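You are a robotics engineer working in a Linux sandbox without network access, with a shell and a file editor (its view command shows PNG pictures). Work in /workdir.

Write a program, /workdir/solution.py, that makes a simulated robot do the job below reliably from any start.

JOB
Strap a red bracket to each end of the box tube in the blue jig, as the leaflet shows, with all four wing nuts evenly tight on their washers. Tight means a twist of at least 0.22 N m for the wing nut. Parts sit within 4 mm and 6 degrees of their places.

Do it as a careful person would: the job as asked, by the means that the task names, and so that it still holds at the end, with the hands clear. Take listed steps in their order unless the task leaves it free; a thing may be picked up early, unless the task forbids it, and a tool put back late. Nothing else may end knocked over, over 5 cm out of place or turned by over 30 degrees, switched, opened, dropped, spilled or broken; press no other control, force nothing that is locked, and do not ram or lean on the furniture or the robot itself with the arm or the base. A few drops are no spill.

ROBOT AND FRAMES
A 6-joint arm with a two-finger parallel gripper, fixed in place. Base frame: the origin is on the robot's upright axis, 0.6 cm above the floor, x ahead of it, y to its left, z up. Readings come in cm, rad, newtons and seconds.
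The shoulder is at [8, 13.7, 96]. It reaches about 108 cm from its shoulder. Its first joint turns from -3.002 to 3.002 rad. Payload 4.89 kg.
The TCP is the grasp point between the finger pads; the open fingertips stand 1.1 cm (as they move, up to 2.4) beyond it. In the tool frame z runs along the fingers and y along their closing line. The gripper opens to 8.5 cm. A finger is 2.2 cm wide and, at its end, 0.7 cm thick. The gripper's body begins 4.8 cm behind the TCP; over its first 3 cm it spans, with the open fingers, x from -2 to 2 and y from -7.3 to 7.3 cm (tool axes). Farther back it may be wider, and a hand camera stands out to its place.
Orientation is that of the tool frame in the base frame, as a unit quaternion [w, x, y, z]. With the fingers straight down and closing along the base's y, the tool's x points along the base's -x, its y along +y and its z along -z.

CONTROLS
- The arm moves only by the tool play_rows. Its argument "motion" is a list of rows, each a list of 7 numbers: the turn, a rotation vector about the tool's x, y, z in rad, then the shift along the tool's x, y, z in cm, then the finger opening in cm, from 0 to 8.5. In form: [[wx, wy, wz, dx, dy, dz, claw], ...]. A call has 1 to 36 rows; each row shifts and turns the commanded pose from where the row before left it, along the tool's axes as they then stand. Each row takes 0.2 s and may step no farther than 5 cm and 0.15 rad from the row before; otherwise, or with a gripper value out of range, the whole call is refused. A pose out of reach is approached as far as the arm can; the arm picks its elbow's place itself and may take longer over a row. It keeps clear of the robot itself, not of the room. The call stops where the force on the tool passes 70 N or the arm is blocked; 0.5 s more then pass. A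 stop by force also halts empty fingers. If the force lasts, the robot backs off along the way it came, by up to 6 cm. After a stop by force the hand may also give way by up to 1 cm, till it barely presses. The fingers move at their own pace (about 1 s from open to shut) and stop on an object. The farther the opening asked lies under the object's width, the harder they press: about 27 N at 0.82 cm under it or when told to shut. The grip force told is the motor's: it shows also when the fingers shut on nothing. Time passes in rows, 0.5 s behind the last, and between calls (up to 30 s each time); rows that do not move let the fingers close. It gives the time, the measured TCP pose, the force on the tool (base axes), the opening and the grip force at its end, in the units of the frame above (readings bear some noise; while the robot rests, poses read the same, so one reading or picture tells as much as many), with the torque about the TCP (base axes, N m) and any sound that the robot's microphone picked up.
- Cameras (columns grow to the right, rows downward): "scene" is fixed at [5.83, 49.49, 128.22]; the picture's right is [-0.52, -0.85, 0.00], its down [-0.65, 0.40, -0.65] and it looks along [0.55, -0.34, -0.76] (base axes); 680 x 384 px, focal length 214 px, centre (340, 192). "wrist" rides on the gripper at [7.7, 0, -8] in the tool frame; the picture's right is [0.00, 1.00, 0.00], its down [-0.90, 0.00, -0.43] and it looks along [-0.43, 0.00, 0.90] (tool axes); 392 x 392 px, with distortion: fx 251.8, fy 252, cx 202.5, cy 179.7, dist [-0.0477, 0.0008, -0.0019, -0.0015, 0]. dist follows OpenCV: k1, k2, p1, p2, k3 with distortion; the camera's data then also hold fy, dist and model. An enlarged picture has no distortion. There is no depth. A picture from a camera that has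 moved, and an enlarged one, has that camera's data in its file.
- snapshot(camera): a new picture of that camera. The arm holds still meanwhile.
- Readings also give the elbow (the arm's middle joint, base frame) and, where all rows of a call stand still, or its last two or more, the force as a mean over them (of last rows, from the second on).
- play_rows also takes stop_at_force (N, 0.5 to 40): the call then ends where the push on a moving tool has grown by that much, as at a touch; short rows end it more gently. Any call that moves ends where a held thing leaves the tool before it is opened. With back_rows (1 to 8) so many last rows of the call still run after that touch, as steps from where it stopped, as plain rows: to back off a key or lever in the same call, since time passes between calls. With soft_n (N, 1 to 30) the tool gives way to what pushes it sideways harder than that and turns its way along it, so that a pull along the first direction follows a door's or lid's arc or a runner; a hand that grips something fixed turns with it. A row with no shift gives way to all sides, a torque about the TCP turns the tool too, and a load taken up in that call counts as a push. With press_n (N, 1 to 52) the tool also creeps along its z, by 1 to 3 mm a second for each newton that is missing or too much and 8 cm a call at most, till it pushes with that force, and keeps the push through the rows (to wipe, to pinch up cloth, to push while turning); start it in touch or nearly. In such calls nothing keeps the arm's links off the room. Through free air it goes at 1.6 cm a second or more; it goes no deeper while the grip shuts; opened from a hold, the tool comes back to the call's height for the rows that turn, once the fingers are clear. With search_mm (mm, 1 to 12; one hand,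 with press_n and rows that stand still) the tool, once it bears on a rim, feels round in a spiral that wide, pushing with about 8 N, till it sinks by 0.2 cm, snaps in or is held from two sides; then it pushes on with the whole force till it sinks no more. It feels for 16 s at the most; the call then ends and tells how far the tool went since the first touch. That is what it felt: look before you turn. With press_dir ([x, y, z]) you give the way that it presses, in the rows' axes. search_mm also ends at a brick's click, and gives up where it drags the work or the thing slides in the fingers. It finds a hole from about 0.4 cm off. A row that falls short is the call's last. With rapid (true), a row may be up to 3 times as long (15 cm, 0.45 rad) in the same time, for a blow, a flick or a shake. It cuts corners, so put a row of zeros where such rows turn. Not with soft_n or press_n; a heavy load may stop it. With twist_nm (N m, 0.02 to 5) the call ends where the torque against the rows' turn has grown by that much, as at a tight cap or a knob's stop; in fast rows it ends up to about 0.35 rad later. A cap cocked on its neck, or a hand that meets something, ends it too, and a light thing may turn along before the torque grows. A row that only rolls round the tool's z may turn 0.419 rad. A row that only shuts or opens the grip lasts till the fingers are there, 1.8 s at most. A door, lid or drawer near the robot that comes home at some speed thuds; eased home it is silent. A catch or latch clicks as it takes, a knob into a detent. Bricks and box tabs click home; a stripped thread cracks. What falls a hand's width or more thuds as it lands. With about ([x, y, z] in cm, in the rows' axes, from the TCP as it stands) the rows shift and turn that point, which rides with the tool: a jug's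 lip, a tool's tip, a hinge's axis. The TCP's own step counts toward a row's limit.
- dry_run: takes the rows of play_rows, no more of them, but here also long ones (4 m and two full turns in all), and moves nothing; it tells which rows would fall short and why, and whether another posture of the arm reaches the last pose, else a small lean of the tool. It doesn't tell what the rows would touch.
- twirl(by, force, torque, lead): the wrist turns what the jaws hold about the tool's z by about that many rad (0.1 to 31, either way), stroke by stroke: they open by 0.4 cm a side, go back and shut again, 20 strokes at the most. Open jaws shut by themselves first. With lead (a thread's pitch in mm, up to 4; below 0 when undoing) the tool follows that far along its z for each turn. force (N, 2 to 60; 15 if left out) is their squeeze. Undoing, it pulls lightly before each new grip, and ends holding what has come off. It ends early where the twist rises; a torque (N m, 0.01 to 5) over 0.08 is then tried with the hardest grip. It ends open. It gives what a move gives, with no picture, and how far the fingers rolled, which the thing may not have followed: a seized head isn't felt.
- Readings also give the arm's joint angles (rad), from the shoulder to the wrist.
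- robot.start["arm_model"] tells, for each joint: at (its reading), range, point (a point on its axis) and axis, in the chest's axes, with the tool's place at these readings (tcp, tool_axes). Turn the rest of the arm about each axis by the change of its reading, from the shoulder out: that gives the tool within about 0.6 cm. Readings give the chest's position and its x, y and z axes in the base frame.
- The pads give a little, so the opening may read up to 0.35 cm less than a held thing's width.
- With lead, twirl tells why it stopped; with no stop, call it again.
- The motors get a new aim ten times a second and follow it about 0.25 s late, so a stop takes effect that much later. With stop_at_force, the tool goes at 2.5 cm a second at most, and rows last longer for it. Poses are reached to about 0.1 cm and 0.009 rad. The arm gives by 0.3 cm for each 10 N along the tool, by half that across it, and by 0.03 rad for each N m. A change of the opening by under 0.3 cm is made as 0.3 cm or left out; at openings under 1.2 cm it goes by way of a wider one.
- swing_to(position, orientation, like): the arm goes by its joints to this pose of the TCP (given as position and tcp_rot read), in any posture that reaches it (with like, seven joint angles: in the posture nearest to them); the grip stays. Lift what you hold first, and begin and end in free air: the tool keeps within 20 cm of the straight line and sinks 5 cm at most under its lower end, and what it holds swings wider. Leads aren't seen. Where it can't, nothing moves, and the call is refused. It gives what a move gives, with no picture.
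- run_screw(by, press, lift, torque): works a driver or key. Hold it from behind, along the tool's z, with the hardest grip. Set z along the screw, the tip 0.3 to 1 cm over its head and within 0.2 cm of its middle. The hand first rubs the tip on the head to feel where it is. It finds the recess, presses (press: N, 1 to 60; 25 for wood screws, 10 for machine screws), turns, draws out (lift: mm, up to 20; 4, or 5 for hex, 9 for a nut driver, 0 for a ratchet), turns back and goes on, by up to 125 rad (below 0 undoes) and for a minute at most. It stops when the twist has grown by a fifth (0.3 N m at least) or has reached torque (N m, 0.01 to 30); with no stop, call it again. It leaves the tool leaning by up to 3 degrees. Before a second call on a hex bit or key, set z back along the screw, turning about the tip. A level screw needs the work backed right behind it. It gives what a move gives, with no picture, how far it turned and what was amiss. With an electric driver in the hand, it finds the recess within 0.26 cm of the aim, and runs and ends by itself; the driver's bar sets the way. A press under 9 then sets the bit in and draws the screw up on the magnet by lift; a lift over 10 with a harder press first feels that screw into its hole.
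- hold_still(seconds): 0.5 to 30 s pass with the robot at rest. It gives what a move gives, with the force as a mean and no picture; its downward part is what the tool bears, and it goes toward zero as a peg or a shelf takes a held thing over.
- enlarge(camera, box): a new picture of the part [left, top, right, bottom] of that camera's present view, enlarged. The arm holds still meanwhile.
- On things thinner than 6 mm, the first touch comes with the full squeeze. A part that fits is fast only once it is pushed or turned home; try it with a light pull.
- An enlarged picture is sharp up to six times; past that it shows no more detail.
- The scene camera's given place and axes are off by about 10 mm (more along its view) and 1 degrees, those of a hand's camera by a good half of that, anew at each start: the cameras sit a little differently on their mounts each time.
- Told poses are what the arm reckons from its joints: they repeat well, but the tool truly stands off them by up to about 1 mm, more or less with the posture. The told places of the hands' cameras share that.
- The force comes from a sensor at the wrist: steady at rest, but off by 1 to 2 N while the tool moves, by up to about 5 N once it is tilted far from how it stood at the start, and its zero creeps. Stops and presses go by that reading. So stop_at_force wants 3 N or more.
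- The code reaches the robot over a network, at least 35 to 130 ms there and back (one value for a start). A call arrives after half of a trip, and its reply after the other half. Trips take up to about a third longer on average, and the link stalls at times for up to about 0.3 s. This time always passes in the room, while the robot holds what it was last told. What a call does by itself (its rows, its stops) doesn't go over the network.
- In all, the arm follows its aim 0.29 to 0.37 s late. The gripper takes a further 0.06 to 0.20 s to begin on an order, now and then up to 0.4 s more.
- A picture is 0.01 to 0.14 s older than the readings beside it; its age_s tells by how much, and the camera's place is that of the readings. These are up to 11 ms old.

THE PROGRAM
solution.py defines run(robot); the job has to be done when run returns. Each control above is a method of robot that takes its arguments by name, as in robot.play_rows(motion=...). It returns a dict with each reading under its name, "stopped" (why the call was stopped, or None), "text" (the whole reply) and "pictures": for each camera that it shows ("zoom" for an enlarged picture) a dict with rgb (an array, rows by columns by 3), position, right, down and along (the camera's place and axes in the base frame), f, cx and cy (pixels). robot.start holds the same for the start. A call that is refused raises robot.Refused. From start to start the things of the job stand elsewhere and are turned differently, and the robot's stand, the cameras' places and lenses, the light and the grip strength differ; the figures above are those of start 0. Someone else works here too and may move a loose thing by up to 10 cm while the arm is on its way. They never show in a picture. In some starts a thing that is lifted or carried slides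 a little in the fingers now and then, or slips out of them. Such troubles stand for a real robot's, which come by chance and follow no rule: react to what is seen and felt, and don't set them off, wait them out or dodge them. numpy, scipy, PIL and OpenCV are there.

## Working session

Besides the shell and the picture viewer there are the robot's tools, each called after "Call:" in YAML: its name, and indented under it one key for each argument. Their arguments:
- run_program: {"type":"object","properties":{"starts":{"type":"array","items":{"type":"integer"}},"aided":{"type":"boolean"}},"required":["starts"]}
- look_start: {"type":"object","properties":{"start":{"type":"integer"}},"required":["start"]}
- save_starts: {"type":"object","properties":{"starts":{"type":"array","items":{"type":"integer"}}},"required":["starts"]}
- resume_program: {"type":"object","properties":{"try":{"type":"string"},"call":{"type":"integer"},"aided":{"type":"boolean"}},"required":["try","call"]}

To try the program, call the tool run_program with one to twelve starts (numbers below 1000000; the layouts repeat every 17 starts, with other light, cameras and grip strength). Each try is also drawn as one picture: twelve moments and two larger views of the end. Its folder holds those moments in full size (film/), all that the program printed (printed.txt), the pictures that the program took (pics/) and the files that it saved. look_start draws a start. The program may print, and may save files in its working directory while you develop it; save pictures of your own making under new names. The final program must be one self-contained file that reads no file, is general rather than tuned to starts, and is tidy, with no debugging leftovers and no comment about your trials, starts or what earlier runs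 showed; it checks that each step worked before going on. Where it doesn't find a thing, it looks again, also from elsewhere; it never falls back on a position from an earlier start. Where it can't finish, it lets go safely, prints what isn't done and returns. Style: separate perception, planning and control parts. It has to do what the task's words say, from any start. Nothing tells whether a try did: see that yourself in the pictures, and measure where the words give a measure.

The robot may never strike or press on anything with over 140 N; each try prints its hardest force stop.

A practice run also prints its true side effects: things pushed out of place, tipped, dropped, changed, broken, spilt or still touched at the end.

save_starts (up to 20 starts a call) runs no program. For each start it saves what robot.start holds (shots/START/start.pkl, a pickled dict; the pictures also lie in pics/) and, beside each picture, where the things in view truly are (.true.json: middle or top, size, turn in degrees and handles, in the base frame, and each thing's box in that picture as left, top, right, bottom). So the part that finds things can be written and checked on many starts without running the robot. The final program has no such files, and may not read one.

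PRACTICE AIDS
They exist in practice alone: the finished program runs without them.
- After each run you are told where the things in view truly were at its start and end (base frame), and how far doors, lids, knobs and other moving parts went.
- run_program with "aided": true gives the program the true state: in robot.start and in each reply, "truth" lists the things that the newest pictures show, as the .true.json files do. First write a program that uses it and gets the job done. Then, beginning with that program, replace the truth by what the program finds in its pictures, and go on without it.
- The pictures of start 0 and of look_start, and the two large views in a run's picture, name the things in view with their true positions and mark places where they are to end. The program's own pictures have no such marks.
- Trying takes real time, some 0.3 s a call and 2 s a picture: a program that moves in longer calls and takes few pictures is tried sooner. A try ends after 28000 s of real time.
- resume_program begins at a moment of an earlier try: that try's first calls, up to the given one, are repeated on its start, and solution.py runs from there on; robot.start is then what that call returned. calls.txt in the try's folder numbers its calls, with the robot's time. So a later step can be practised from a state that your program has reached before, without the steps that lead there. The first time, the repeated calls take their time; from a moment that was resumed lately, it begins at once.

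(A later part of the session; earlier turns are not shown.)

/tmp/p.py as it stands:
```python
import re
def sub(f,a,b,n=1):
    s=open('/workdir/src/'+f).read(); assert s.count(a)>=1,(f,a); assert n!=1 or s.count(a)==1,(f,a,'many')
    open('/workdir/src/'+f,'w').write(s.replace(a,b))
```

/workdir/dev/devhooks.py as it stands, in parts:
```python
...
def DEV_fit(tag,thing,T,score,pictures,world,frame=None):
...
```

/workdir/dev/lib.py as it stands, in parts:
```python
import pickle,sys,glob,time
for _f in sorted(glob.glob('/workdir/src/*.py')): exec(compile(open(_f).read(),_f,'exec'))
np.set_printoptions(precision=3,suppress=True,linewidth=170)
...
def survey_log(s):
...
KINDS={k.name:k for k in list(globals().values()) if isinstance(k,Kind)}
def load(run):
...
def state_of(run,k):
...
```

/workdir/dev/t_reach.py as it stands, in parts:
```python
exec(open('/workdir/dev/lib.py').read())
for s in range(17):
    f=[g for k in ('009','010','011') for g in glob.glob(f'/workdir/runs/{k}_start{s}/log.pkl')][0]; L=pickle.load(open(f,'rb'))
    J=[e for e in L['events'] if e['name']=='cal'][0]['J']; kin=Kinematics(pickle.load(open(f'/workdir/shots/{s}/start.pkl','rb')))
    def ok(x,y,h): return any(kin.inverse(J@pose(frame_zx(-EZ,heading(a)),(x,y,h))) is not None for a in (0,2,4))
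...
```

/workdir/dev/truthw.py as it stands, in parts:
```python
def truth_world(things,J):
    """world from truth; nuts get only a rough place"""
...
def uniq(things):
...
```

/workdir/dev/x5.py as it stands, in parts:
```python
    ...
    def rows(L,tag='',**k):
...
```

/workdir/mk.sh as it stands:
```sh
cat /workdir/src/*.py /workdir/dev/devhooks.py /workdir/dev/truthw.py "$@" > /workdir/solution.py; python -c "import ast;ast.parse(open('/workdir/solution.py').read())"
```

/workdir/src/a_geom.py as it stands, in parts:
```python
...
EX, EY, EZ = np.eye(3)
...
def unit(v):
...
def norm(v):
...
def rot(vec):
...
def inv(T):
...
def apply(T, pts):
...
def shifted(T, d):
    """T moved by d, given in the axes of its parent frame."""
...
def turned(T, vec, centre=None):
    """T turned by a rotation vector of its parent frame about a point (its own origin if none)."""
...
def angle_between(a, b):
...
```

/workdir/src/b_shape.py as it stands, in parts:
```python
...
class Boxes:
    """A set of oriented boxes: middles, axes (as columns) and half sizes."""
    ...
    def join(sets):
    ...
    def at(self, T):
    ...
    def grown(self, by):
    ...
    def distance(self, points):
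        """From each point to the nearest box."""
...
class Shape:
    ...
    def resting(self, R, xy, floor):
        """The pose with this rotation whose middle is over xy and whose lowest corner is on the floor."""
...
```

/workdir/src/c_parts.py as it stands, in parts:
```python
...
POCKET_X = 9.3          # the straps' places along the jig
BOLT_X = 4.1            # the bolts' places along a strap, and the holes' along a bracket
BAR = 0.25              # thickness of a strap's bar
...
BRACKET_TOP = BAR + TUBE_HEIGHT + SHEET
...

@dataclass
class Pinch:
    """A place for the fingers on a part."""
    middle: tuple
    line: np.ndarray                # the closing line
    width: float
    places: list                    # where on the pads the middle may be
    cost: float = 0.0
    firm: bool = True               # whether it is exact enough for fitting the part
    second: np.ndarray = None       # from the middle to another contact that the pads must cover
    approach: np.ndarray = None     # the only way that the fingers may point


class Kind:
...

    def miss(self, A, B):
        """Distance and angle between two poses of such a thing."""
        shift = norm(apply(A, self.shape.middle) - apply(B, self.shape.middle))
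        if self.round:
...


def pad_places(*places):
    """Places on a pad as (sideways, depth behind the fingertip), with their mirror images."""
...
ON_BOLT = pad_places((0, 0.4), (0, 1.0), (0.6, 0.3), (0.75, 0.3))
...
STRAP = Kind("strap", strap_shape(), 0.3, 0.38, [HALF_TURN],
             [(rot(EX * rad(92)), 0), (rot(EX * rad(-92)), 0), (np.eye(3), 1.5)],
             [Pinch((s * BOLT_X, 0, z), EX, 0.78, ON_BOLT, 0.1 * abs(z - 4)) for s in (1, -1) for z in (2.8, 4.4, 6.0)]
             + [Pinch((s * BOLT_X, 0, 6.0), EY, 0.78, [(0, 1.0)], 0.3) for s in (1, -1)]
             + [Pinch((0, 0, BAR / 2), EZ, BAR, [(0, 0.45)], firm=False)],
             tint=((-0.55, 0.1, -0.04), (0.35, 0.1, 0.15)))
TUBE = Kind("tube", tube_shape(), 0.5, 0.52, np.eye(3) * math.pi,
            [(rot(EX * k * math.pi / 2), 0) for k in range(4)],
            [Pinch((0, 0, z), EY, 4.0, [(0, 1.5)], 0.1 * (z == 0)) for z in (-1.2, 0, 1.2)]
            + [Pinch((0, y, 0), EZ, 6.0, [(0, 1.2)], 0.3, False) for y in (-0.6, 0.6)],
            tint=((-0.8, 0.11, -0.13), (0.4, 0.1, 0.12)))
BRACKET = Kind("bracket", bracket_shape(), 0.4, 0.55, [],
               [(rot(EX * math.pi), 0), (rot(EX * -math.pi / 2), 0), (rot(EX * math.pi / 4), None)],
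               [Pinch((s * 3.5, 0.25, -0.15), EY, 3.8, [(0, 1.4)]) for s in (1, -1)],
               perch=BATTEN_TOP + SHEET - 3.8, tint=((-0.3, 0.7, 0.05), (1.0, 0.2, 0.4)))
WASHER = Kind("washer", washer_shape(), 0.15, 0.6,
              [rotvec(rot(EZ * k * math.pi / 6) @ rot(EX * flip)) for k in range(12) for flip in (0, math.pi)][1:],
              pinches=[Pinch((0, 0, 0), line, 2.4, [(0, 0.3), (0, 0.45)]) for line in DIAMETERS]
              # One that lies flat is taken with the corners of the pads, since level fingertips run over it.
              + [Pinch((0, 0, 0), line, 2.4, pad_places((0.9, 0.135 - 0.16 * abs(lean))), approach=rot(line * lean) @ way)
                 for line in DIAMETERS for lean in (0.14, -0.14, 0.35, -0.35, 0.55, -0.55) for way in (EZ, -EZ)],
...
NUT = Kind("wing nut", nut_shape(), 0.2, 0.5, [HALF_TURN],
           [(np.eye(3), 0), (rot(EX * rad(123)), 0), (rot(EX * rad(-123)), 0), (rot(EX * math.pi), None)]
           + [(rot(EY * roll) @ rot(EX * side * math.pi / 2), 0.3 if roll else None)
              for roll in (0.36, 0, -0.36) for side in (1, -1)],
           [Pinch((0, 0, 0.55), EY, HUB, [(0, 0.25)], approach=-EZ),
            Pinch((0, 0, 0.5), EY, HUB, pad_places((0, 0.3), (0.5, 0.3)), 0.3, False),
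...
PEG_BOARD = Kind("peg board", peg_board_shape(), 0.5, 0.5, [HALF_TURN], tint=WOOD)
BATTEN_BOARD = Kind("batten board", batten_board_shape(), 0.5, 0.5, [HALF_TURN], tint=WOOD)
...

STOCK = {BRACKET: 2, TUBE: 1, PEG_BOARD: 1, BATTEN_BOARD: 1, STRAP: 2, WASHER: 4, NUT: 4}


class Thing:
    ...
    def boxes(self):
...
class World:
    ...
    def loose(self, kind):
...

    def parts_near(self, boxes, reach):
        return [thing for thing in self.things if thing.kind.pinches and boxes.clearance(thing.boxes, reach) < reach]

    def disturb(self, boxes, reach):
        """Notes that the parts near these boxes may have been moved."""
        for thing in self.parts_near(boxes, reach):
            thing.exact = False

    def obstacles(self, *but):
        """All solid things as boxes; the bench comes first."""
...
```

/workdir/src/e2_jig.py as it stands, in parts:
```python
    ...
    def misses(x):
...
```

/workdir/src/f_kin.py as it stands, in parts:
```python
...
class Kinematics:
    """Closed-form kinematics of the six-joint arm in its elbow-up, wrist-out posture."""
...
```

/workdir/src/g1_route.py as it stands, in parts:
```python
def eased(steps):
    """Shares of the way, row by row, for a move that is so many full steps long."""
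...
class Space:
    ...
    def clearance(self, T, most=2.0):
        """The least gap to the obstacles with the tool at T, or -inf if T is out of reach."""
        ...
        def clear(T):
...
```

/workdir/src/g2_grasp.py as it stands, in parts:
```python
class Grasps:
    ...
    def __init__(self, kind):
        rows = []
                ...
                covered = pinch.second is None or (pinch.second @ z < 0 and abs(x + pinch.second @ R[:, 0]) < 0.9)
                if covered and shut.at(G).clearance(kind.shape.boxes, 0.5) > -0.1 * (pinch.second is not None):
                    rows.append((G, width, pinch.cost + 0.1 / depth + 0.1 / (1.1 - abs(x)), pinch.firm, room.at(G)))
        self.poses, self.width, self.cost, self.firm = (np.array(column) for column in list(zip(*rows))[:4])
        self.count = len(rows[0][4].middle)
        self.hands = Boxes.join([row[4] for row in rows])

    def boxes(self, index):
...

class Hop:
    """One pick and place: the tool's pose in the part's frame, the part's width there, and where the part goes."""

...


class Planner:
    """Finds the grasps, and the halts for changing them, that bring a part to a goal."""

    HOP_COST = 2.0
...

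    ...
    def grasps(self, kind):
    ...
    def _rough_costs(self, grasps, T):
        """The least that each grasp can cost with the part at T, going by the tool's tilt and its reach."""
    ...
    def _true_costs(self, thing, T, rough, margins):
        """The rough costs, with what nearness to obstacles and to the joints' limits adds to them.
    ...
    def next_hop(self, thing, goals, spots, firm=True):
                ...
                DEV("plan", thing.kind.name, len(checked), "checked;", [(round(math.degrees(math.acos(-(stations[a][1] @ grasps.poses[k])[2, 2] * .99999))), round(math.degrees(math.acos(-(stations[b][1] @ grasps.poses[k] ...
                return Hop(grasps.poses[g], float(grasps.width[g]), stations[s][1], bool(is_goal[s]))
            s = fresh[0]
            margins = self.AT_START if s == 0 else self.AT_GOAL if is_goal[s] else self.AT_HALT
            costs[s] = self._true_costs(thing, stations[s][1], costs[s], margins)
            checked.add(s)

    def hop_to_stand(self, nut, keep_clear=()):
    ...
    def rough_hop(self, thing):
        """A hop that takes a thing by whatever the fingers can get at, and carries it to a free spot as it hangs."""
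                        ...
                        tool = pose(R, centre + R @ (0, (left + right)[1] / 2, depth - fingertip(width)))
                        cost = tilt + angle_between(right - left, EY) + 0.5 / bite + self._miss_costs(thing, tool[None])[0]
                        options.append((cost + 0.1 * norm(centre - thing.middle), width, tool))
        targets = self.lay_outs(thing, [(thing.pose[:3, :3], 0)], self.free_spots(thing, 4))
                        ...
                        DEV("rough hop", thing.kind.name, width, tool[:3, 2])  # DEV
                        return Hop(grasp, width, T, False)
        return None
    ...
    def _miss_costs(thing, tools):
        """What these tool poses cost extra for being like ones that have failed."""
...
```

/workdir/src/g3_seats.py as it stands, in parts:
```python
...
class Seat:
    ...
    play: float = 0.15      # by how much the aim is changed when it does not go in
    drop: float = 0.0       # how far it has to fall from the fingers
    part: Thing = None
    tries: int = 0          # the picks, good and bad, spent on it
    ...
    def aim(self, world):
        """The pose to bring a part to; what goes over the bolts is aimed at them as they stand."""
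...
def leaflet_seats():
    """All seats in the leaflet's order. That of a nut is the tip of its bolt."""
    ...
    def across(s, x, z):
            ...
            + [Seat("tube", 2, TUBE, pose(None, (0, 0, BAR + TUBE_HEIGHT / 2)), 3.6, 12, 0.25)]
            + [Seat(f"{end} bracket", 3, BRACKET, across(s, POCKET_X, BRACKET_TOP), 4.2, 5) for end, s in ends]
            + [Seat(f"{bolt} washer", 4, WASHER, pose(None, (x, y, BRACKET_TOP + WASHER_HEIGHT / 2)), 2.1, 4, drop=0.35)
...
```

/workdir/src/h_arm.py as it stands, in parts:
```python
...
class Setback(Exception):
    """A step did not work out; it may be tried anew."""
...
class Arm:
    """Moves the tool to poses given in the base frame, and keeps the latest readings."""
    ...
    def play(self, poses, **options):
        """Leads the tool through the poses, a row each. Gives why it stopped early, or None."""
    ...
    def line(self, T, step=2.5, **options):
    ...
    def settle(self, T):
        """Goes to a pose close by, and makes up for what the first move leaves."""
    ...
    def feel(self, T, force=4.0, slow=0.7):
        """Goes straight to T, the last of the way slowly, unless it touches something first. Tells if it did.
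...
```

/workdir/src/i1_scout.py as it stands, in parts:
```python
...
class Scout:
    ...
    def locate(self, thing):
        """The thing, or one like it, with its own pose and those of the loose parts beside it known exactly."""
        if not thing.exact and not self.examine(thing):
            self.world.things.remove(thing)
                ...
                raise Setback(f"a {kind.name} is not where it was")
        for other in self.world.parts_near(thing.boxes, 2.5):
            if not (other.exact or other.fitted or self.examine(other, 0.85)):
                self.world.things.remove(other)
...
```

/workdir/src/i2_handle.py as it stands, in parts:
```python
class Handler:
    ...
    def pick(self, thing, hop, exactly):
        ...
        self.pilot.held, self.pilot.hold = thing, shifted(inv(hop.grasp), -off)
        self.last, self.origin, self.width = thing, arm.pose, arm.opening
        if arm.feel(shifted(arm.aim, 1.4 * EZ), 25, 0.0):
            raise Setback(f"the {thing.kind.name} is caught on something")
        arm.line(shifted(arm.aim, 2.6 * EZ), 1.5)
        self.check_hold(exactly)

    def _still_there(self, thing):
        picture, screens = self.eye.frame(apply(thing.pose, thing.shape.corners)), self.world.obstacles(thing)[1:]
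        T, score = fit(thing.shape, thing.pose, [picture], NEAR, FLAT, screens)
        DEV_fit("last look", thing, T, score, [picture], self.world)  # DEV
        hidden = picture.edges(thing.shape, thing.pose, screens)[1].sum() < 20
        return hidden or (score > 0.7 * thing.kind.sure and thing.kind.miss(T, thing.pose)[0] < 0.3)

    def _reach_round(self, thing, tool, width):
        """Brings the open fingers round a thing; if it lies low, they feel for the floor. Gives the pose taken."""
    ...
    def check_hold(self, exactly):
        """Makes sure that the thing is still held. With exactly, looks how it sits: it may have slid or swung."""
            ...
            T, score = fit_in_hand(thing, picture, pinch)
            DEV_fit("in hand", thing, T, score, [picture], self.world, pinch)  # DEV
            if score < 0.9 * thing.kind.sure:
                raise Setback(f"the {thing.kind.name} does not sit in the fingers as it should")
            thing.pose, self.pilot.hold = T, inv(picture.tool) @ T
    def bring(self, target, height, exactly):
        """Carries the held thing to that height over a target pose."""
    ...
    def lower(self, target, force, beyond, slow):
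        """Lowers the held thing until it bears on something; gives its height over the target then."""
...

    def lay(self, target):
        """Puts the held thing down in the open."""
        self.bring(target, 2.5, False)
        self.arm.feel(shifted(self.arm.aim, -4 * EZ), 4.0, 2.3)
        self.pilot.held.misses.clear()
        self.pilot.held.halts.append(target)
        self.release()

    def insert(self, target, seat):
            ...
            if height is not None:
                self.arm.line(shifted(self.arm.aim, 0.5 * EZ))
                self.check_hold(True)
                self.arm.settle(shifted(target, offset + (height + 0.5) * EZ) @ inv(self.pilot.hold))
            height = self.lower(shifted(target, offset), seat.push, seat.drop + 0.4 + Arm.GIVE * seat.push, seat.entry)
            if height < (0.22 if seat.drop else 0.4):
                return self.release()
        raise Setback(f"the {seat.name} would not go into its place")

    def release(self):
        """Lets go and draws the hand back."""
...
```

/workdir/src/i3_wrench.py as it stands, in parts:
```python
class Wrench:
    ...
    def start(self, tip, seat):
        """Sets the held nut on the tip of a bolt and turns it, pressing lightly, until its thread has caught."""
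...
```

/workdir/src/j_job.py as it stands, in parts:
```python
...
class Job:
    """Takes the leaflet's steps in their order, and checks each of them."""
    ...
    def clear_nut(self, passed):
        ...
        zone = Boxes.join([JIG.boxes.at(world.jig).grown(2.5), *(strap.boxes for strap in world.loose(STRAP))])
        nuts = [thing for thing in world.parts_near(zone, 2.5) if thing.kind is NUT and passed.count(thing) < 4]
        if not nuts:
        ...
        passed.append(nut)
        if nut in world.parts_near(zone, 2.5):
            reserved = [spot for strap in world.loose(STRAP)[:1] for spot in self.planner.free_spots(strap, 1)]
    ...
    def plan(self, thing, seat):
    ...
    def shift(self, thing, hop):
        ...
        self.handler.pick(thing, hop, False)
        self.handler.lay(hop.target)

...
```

```bash
cd /workdir && python - <<'E'
exec(open('/workdir/dev/p.py').read())
f='c_parts.py'
sub(f,'''    approach: np.ndarray = None     # the only way that the fingers may point
''','''    approach: np.ndarray = None     # the only way that the fingers may point
    sag: float = 0.0                # how far the part may swing down in a weak grip
''')
sub(f,'''             + [Pinch((0, 0, BAR / 2), EZ, BAR, [(0, 0.45)], firm=False)],
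''','''             + [Pinch((s * BOLT_X, 0, 2.6), EX, 0.78, [(0, 0.4)], 0.5, False, sag=7.0) for s in (1, -1)]
             + [Pinch((0, 0, BAR / 2), EZ, BAR, pad_places((0, 0.45), (0.6, 0.3)), firm=False)],
''')
sub(f,'''               [Pinch((s * 3.5, 0.25, -0.15), EY, 3.8, [(0, 1.4)]) for s in (1, -1)],
''','''               [Pinch((0, 0.25, -0.15), EY, 3.8, [(0, 0.55), (0, 0.35)])]
               + [Pinch((x, 0.25, -0.15), EY, 3.8, [(0, 1.4)], 0.7 * abs(x)) for x in (3.5, 0, -3.5)],
''')
sub(f,'''    def miss(self, A, B):
''','''    def tipped_up(self, T, shares):
        """Poses on the way from T to upright on the same spot, so low that what sags is still borne by the floor."""
        up, floor = T[:3, 2], apply(T, self.shape.corners)[:, 2].min()
        poses = [turned(T, unit(np.cross(up, EZ)) * angle_between(up, EZ) * share) for share in shares]
        return [shifted(P, EZ * (floor + 0.12 - apply(P, self.shape.corners)[:, 2].min())) for P in poses]

    def miss(self, A, B):
''')
f='g2_grasp.py'
sub(f,'''                if covered and shut.at(G).clearance(kind.shape.boxes, 0.5) > -0.1 * (pinch.second is not None):
                    rows.append((G, width, pinch.cost + 0.1 / depth + 0.1 / (1.1 - abs(x)), pinch.firm, room.at(G)))
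        self.poses, self.width, self.cost, self.firm = (np.array(column) for column in list(zip(*rows))[:4])
        self.count = len(rows[0][4].middle)
        self.hands = Boxes.join([row[4] for row in rows])
''','''                if kind.round or (covered and shut.at(G).clearance(kind.shape.boxes, 0.5) > -0.1 * (pinch.second is not None)):
                    rows.append((room.at(G), G, width, pinch.cost + 0.1 / depth + 0.1 / (1.1 - abs(x)), pinch.firm, pinch.sag))
        hands, *columns = zip(*rows)
        self.poses, self.width, self.cost, self.firm, self.sag = map(np.array, columns)
        self.hands, self.count = Boxes.join(hands), len(hands[0].middle)
''')
s=open('/workdir/src/'+f).read()
a=s.index('class Hop:'); b=s.index('class Planner')
s=s[:a]+'''@dataclass
class Hop:
    """One pick and place."""
    grasp: np.ndarray       # the tool's pose in the part's frame
    width: float            # the part's width there
    target: np.ndarray      # where the part goes
    sag: float              # how far it may swing down on the way
    last: bool = False      # whether the target is a goal rather than a halt
    tips: bool = False      # whether the part is tipped upright before it is lifted


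'''+s[b:]
open('/workdir/src/'+f,'w').write(s)
sub(f,'''                return Hop(grasps.poses[g], float(grasps.width[g]), stations[s][1], bool(is_goal[s]))
            s = fresh[0]
            margins = self.AT_START if s == 0 else self.AT_GOAL if is_goal[s] else self.AT_HALT
            costs[s] = self._true_costs(thing, stations[s][1], costs[s], margins)
            checked.add(s)
''','''                return Hop(grasps.poses[g], float(grasps.width[g]), stations[s][1], float(grasps.sag[g]),
                           bool(is_goal[s] and firm), bool(grasps.firm[g] and self._needs_tipping(thing, thing.pose)))
            s, T = fresh[0], stations[fresh[0]][1]
            margins = self.AT_START if s == 0 else self.AT_GOAL if is_goal[s] else self.AT_HALT
            costs[s] = self._true_costs(thing, T, costs[s], margins)
            for P in thing.kind.tipped_up(T, (1, 0.66, 0.33)) if self._needs_tipping(thing, T) else []:
                tipping = np.where(grasps.firm & np.isfinite(self._rough_costs(grasps, P)), costs[s], np.inf)
                costs[s, grasps.firm] = self._true_costs(thing, P, tipping, margins)[grasps.firm]
            checked.add(s)

    @staticmethod
    def _needs_tipping(thing, T):
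        """A strap that is lifted by a level bolt swings round it, so it is stood up on the bench first."""
        return thing.kind is STRAP and T[2, 2] < 0.9
''')
sub(f,'''cost = tilt + angle_between(right - left, EY) + 0.5 / bite + self._miss_costs(thing, tool[None])[0]
                        options.append((cost + 0.1 * norm(centre - thing.middle), width, tool))''','''cost = tilt + angle_between(right - left, EY) + 0.5 / bite + self._miss_costs(thing, tool[None])[0]
                        options.append((cost + 0.1 * (width + norm(centre - thing.middle)), width, tool))''')
sub(f,'return Hop(grasp, width, T, False)','return Hop(grasp, width, T, thing.shape.radius - 1)')
sub('g3_seats.py','across(s, POCKET_X, BRACKET_TOP), 4.2, 5)','across(s, POCKET_X, BRACKET_TOP), 3.7, 4, drop=0.5)')
sub('g3_seats.py','''    drop: float = 0.0       # how far it has to fall from the fingers
''','''    drop: float = 0.0       # how far above its place it is let go, so that the fingers touch nothing
''')
f='i2_handle.py'
sub(f,'''        self.last, self.origin, self.width = thing, arm.pose, arm.opening
        if arm.feel(shifted(arm.aim, 1.4 * EZ), 25, 0.0):
            raise Setback(f"the {thing.kind.name} is caught on something")
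        arm.line(shifted(arm.aim, 2.6 * EZ), 1.5)
        self.check_hold(exactly)
''','''        self.last, self.origin, self.width = thing, arm.pose, arm.opening
        if (hop.tips and self._tip_up(thing)) or arm.feel(shifted(arm.aim, 1.4 * EZ), 25, 0.0):
            raise Setback(f"the {thing.kind.name} is caught on something")
        arm.line(shifted(arm.aim, (2.6 + hop.sag) * EZ), 1.5)
        self.check_hold(exactly)

    def _tip_up(self, thing):
        """Turns the held thing upright where it lies. Tells if something got in the way."""
        arm, hold = self.arm, self.pilot.hold
        poses = thing.kind.tipped_up(arm.pose @ hold, eased(16))
        stopped = arm.play([T @ inv(hold) for T in poses], stop_at_force=25)
        self.origin = arm.pose
        return bool(stopped)
''')
sub(f,'''    def lay(self, target):
        """Puts the held thing down in the open."""
        self.bring(target, 2.5, False)
        self.arm.feel(shifted(self.arm.aim, -4 * EZ), 4.0, 2.3)
        self.pilot.held.misses.clear()
        self.pilot.held.halts.append(target)
''','''    def lay(self, hop):
        """Puts the held thing down in the open."""
        self.bring(hop.target, 2.5 + hop.sag, False)
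        self.arm.feel(shifted(self.arm.aim, -(4 + hop.sag) * EZ), 4.0, 2.3)
        self.pilot.held.misses.clear()
        self.pilot.held.halts.append(hop.target)
''')
sub(f,'''                self.arm.line(shifted(self.arm.aim, 0.5 * EZ))
                self.check_hold(True)
                self.arm.settle(shifted(target, offset + (height + 0.5) * EZ) @ inv(self.pilot.hold))
            height = self.lower(shifted(target, offset), seat.push, seat.drop + 0.4 + Arm.GIVE * seat.push, seat.entry)
            if height < (0.22 if seat.drop else 0.4):
                return self.release()
        raise Setback(f"the {seat.name} would not go into its place")
''','''                height = max(height, 0.6) + 0.5
                self.arm.line(shifted(target, offset + height * EZ) @ inv(self.pilot.hold))
                self.check_hold(True)
                self.arm.settle(shifted(target, offset + height * EZ) @ inv(self.pilot.hold))
            beyond = 0.0 if seat.drop else 0.4 + Arm.GIVE * seat.push
            height = self.lower(shifted(target, offset), seat.push, beyond, seat.entry)
            if (height < 0.22 and self._is_level(target)) if seat.drop else height < 0.4:
                return self.release()
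        raise Setback(f"the {seat.name} would not go into its place")

    def _is_level(self, target):
        """Whether the held thing has come down evenly; one that has met a bolt's tip swings in the fingers."""
        self.check_hold(True)
        thing = self.pilot.held
        corners = apply(thing.pose, thing.shape.corners)
        return corners[:, 2].max() - apply(target, thing.shape.corners)[:, 2].max() < 0.28 + 0.04 * thing.shape.radius
''')
sub('j_job.py','self.handler.lay(hop.target)','self.handler.lay(hop)')
s=open('/workdir/dev/devhooks.py').read()
open('/workdir/dev/devhooks.py','w').write(s)
sub(f,'''            DEV_fit("in hand", thing, T, score, [picture], self.world, pinch)  # DEV
''','''            DEV_fit("in hand", thing, T, score, [picture], self.world, pinch)  # DEV
            DEV("weight", arm.force[2], arm.squeeze)  # DEV
''')
E
cat dev/truthw.py; cat > dev/t_plan.py <<'E'
exec(open('/workdir/dev/lib.py').read())
G={}; OUT=[]
def DEV(*a): OUT.append(str(a[-1]).replace(' ','') if a[0]=='plan' else 'ROUGH')
kinds=sys.argv[1].split(',')
for s in map(int,sys.argv[2:]):
    L=survey_log(s); J=L['J']; W=truth_world(uniq(L['things']),J); W.surveyed=True; kin=Kinematics(pickle.load(open(f'/workdir/shots/{s}/start.pkl','rb')))
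    P=Planner(kin,W); P._grasps=G; t=time.time(); OUT.clear()
    W.things=[t for t in W.things if t.kind is not NUT]
    job=Job.__new__(Job); job.world,job.planner=W,P
    for seat in leaflet_seats()[:9]:
        th=min(W.loose(seat.kind),key=lambda t:norm(t.middle-seat.aim(W)[:3,3]),default=None)
        if th is None: continue
        if seat.kind.name in kinds and job.plan(th,seat) is None: OUT.append('NOPLAN '+seat.name)
        th.pose=J@seat.place; th.fitted=True
    print(s,round(time.time()-t),' '.join(OUT))
print({k.name:len(g.poses) for k,g in G.items()})
E
(python dev/t_plan.py strap,bracket 0 1 2 3 4 5 6 7 8 > /tmp/a.txt 2>&1 &  python dev/t_plan.py strap,bracket 9 10 11 12 13 14 15 16 > /tmp/b.txt 2>&1; wait); cat /tmp/a.txt /tmp/b.txt
```

```text
def truth_world(things,J):
    """world from truth; nuts get only a rough place"""
    W=World(J); z=W.bench
    for t in things:
        c=np.array(t['centre']); R=rot(EZ*rad(t['yaw'])); n=t['name']
        if n=='box tube': W.things.append(Thing(TUBE,pose(R,[*c[:2],z+3])))
        if n=='peg board': W.things.append(Thing(PEG_BOARD,pose(R,[*c[:2],z])))
        if n=='batten board': W.things.append(Thing(BATTEN_BOARD,pose(R,[*c[:2],z])))
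        if n=='leaflet': W.things.append(Thing(LEAFLET,pose(R,[*c[:2],z])@pose(None,(0,-6.05,0))))
        if n=='large washer': W.things.append(Thing(WASHER,pose(J[:3,:3],[*c[:2],z+2.3])))
        if n=='red angle bracket': W.things.append(Thing(BRACKET,BRACKET.shape.resting(rot(HALF_TURN)@R,c,z+1.9)))
        if n=='black bolt strap': W.things.append(Thing(STRAP,STRAP.shape.resting(R@rot(EX*rad(-92)),c,z)))
    for t in things:
        c=np.array(t['centre'])
        if t['name']=='wing nut': W.things.append(Thing(NUT,NUT.shape.resting(rot(EZ*rad(t['yaw']))@rot(EX*rad(t['tilt'])),c,W.floor(c+.2*EZ))))
    return W
def uniq(things):
    out=[]
    for t in things:
        if not any(u['name']==t['name'] and norm(np.subtract(u['centre'],t['centre']))<1 for u in out): out.append(t)
    return out
0 7 NOPLAN left strap [(2,2,0.25,0.5),(42,50,0.78,1.8)] [(0,0,3.8,0.6)] [(0,0,3.8,1.0)]
1 6 [(2,2,0.25,0.3),(42,50,0.78,1.8)] [(2,2,0.25,0.3),(42,50,0.78,1.8)] [(0,0,3.8,0.7)] [(0,0,3.8,0.7)]
2 5 [(2,2,0.25,0.6),(42,50,0.78,1.8)] [(2,2,0.25,0.3),(42,50,0.78,1.8)] [(0,0,3.8,0.6)] [(0,0,3.8,0.8)]
3 8 [(2,2,0.78,0.9),(42,50,0.78,1.8)] [(2,2,0.78,0.9),(42,50,0.78,1.8)] [(0,0,3.8,0.7)] [(0,0,3.8,0.7)]
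4 6 [(2,2,0.25,0.4),(42,50,0.78,1.8)] [(2,2,0.25,0.5),(42,50,0.78,1.8)] [(0,0,3.8,0.7)] [(0,0,3.8,0.8)]
5 6 [(2,2,0.25,0.5),(42,50,0.78,1.8)] [(2,2,0.25,0.5),(42,50,0.78,1.8)] [(0,0,3.8,0.6)] [(0,0,3.8,0.7)]
6 8 [(2,2,0.25,0.3),(42,50,0.78,1.8)] [(2,2,0.25,0.3),(42,50,0.78,1.8)] [(0,0,3.8,0.7)] [(0,0,3.8,0.7)]
7 6 [(2,2,0.25,0.3),(42,50,0.78,1.8)] [(2,2,0.25,0.3),(42,50,0.78,1.8)] [(0,0,3.8,0.6)] [(0,0,3.8,0.8)]
8 5 [(2,2,0.25,0.3),(42,50,0.78,1.8)] [(2,2,0.25,0.3),(42,50,0.78,1.8)] [(0,0,3.8,0.6)] [(0,0,3.8,1.3)]
{'strap': 2360, 'bracket': 110}
9 3 [(2,2,0.25,0.8),(42,50,0.78,1.8)] [(2,2,0.25,0.3),(42,50,0.78,1.8)] [(0,0,3.8,0.7)] [(0,0,3.8,1.0)]
10 6 [(2,2,0.25,0.3),(42,50,0.78,1.8)] [(2,2,0.25,0.3),(42,50,0.78,1.8)] [(0,0,3.8,0.6)] [(0,0,3.8,0.7)]
11 7 [(2,2,0.25,0.3),(42,50,0.78,1.8)] [(2,2,0.25,0.3),(42,50,0.78,1.8)] [(0,0,3.8,0.6)] [(0,0,3.8,0.6)]
12 5 [(2,2,0.25,0.4),(42,50,0.78,1.8)] [(2,2,0.25,0.4),(42,50,0.78,1.8)] [(0,0,3.8,0.7)] [(0,0,3.8,1.0)]
13 7 [(2,2,0.25,0.3),(42,50,0.78,1.8)] [(2,2,0.25,0.3),(42,50,0.78,1.8)] [(0,0,3.8,0.6)] [(0,0,3.8,0.8)]
14 7 [(2,2,0.78,0.9),(42,50,0.78,1.8)] [(2,2,0.25,0.7),(42,50,0.78,1.8)] [(0,0,3.8,0.6)] [(0,0,3.8,0.7)]
15 5 [(2,2,0.25,0.3),(42,50,0.78,1.8)] [(2,2,0.25,0.4),(42,50,0.78,1.8)] [(0,0,3.8,0.6)] [(0,0,3.8,0.9)]
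16 8 [(2,2,0.25,0.3),(42,50,0.78,1.8)] [(2,2,0.78,0.9),(42,50,0.78,1.8)] [(0,0,3.8,0.6)] [(0,0,3.8,1.0)]
{'strap': 2360, 'bracket': 110}
```

```bash
cd /workdir && python - <<'E'
exec(open('/workdir/dev/p.py').read())
sub('c_parts.py','''[Pinch((s * BOLT_X, 0, 2.6), EX, 0.78, [(0, 0.4)], 0.5, False, sag=7.0) for s in (1, -1)]''','''[Pinch((s * BOLT_X, 0, z), EX, 0.78, ON_BOLT, 0.2 * z, False, sag=7.0) for s in (1, -1) for z in (2.6, 5.0)]''')
sub('g2_grasp.py','thing.shape.radius - 1)','min(7.0, thing.shape.radius - 1))')
sub('c_parts.py','''    def parts_near(self, boxes, reach):
        return [thing for thing in self.things if thing.kind.pinches and boxes.clearance(thing.boxes, reach) < reach]

    def disturb(self, boxes, reach):
        """Notes that the parts near these boxes may have been moved."""
        for thing in self.parts_near(boxes, reach):
            thing.exact = False
''','''    def near(self, boxes, reach, kinds=PARTS):
        return [thing for thing in self.things if thing.kind in kinds and boxes.clearance(thing.boxes, reach) < reach]

    def disturb(self, boxes, reach, kinds=PARTS):
        """Notes that the things near these boxes may have been moved."""
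        for thing in self.near(boxes, reach, kinds):
            thing.exact = False
''')
sub('c_parts.py','''

STOCK = {''','''
PARTS, BOARDS = (STRAP, TUBE, BRACKET, WASHER, NUT), (BATTEN_BOARD, PEG_BOARD)
STOCK = {''')
sub('j_job.py','''[thing for thing in world.parts_near(zone, 2.5) if thing.kind is NUT and passed.count(thing) < 4]''','''[nut for nut in world.near(zone, 2.5, [NUT]) if passed.count(nut) < 4]''')
sub('j_job.py','if nut in world.parts_near(zone, 2.5):','if nut in world.near(zone, 2.5):')
sub('j_job.py','''            thing.exact = False
            thing.misses.clear()
''','''            self.world.disturb(thing.boxes, 6.0, (thing.kind, *BOARDS))
            thing.misses.clear()
''')
f='i1_scout.py'
sub(f,'''        """The thing, or one like it, with its own pose and those of the loose parts beside it known exactly."""
        if not''','''        """The thing, or one like it, with its own pose and those of the loose things beside it known exactly."""
        expected = thing.middle
        if not''')
sub(f,'''        for other in self.world.parts_near(thing.boxes, 2.5):
''','''        if norm(thing.middle - expected) > 0.6:
            self.world.disturb(thing.boxes, 3.0, BOARDS)
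        for other in self.world.near(thing.boxes, 6.0, BOARDS) + self.world.near(thing.boxes, 2.5):
''')
E
grep -n parts_near src/*.py; python dev/t_plan.py strap,washer 0 4; cat > dev/t_stuck.py <<'E'
exec(open('/workdir/dev/lib.py').read())
def DEV(*a): pass
L,S,W,kin=state_of(sys.argv[1],int(sys.argv[2])); P=Planner(kin,W); kind=KINDS[sys.argv[3]]
W.things=[t for t in W.things if t.fitted or not t.kind.pinches]
job=Job.__new__(Job); job.world,job.planner=W,P
seat=[s for s in leaflet_seats() if s.kind is kind][3]; rng=np.random.default_rng(0); res=[]; t0=time.time()
while len(res)<int(sys.argv[4]):
    p=np.array([rng.uniform(-20,30),rng.uniform(-14,14),1.5]); c=apply(W.jig,p)
    R=rot(EZ*rng.uniform(0,6.3))@kind.rests[rng.choice([0,1,2,4,5,8,9]) if kind is NUT else 0][0]
    th=Thing(kind,kind.shape.resting(R,c,W.floor(c)))
    if W.obstacles().grown(-0.05).distance(apply(th.pose,kind.shape.points)).min()<=0: continue
    W.things.append(th); h=job.plan(th,seat); r='ok' if h else 'rough' if P.rough_hop(th) else 'STUCK'; W.things.remove(th); res.append(r)
    if r!='ok': print(r,p[:2].round(1),round(math.degrees(math.acos(R[2,2]))),end='; ')
print(); print({r:res.count(r) for r in set(res)},time.time()-t0)
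E
(python dev/t_stuck.py 032_start55 18 washer 100 > /tmp/a.txt 2>&1 &  python dev/t_stuck.py 032_start55 18 'wing nut' 50 > /tmp/b.txt 2>&1; wait); cat /tmp/a.txt /tmp/b.txt
```

```text
0 10 [(8,8,0.78,1.1),(52,40,0.78,1.8)] [(2,2,0.25,0.5),(42,50,0.78,1.8)] [(0,0,2.4,0.5)] [(0,0,2.4,0.6)] [(0,0,2.4,0.6)] [(0,0,2.4,0.5)]
4 13 [(2,2,0.25,0.4),(42,50,0.78,1.8)] [(2,2,0.25,0.5),(42,50,0.78,1.8)] [(8,8,2.4,1.6)] [(0,0,2.4,0.7)] [(0,0,2.4,0.7)] [(8,8,2.4,1.8)]
{'strap': 3536, 'washer': 1152}
STUCK [11.8 -6.4] 0; rough [-11.2  10.2] 0; STUCK [-2.1  2. ] 0; STUCK [-14.7   3.6] 0; STUCK [1.3 3.4] 0; STUCK [4.9 0.8] 0; rough [ 8.1 -6.8] 0; STUCK [9.7 9.8] 0; STUCK [3.  0.2] 0; STUCK [4.1 8.8] 0; STUCK [-3.9  8.3] 0; STUCK [-1.9 -2.3] 0; STUCK [1.2 2.4] 0; STUCK [6.6 8.8] 0; STUCK [-10.5  10.2] 0; rough [14.8 -4.8] 0; STUCK [-12.4   2.5] 0; STUCK [14.7  2.4] 0; STUCK [-1.6  2.1] 0; 
{'STUCK': 16, 'rough': 3, 'ok': 81} 32.554380655288696
rough [-13.2   6.2] 123; rough [2.5 8.3] 90; rough [29.8 12.6] 90; rough [-6.3  5.7] 90; rough [-12.9   4.8] 90; rough [-16.4  -0. ] 90; rough [ 23.9 -11.6] 123; rough [-16.3  -0.7] 123; 
{'ok': 42, 'rough': 8} 179.19404697418213
```

```bash
cd /workdir && wc -l src/*.py && cat mk.sh final.sh && ls dev runs | head -120
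```

```text
    96 src/a_geom.py
   157 src/b_shape.py
   303 src/c_parts.py
   179 src/d_fit.py
    99 src/e1_detect.py
    61 src/e2_jig.py
   139 src/e3_search.py
   108 src/f_kin.py
    78 src/g1_route.py
   211 src/g2_grasp.py
    57 src/g3_seats.py
   128 src/h_arm.py
   168 src/i1_scout.py
   203 src/i2_handle.py
   134 src/i3_wrench.py
   197 src/j_job.py
  2318 total
cat /workdir/src/*.py /workdir/dev/devhooks.py /workdir/dev/truthw.py "$@" > /workdir/solution.py; python -c "import ast;ast.parse(open('/workdir/solution.py').read())"
cat /workdir/src/*.py | grep -v '# DEV$' > /workdir/solution.py; python -c "import ast;ast.parse(open('/workdir/solution.py').read())"; grep -c DEV /workdir/solution.py
dev:
brief.py
devhooks.py
full.py
lib.py
log3.pkl
m_cal.py
m_jig.py
m_parts.py
mkstate.py
mont.py
p.py
resume.py
show.py
showlog.py
state.py
t_hand.py
t_plan.py
t_reach.py
t_scan.py
t_scene.py
t_stuck.py
t_wash.py
tight.py
tile.py
truthw.py
x1.py
x10.py
x2.py
x3.py
x4.py
x5.py
x6.py
x7.py
x8.py
x9.py
xbase.py

runs:
002_start1
003_start3
004_start3
005_start3
006_start13
008_start3
009_start0
009_start1
009_start2
010_start10
010_start11
010_start12
010_start13
010_start14
010_start3
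010_start4
010_start5
010_start6
010_start7
010_start8
010_start9
011_start15
011_start16
012_start1
012_start8
013_start7
014_start7
015_start7
016_start7
017_start7
018_start7
019_start7
020_start7
021_start7
022_start5
022_start7
022_start8
023_start7
024_start7
025_start7
026_start7
027_start7
028_start0
028_start1
028_start7
028_start8
029_start7
030_start7
031_start7
032_start53
032_start55
```

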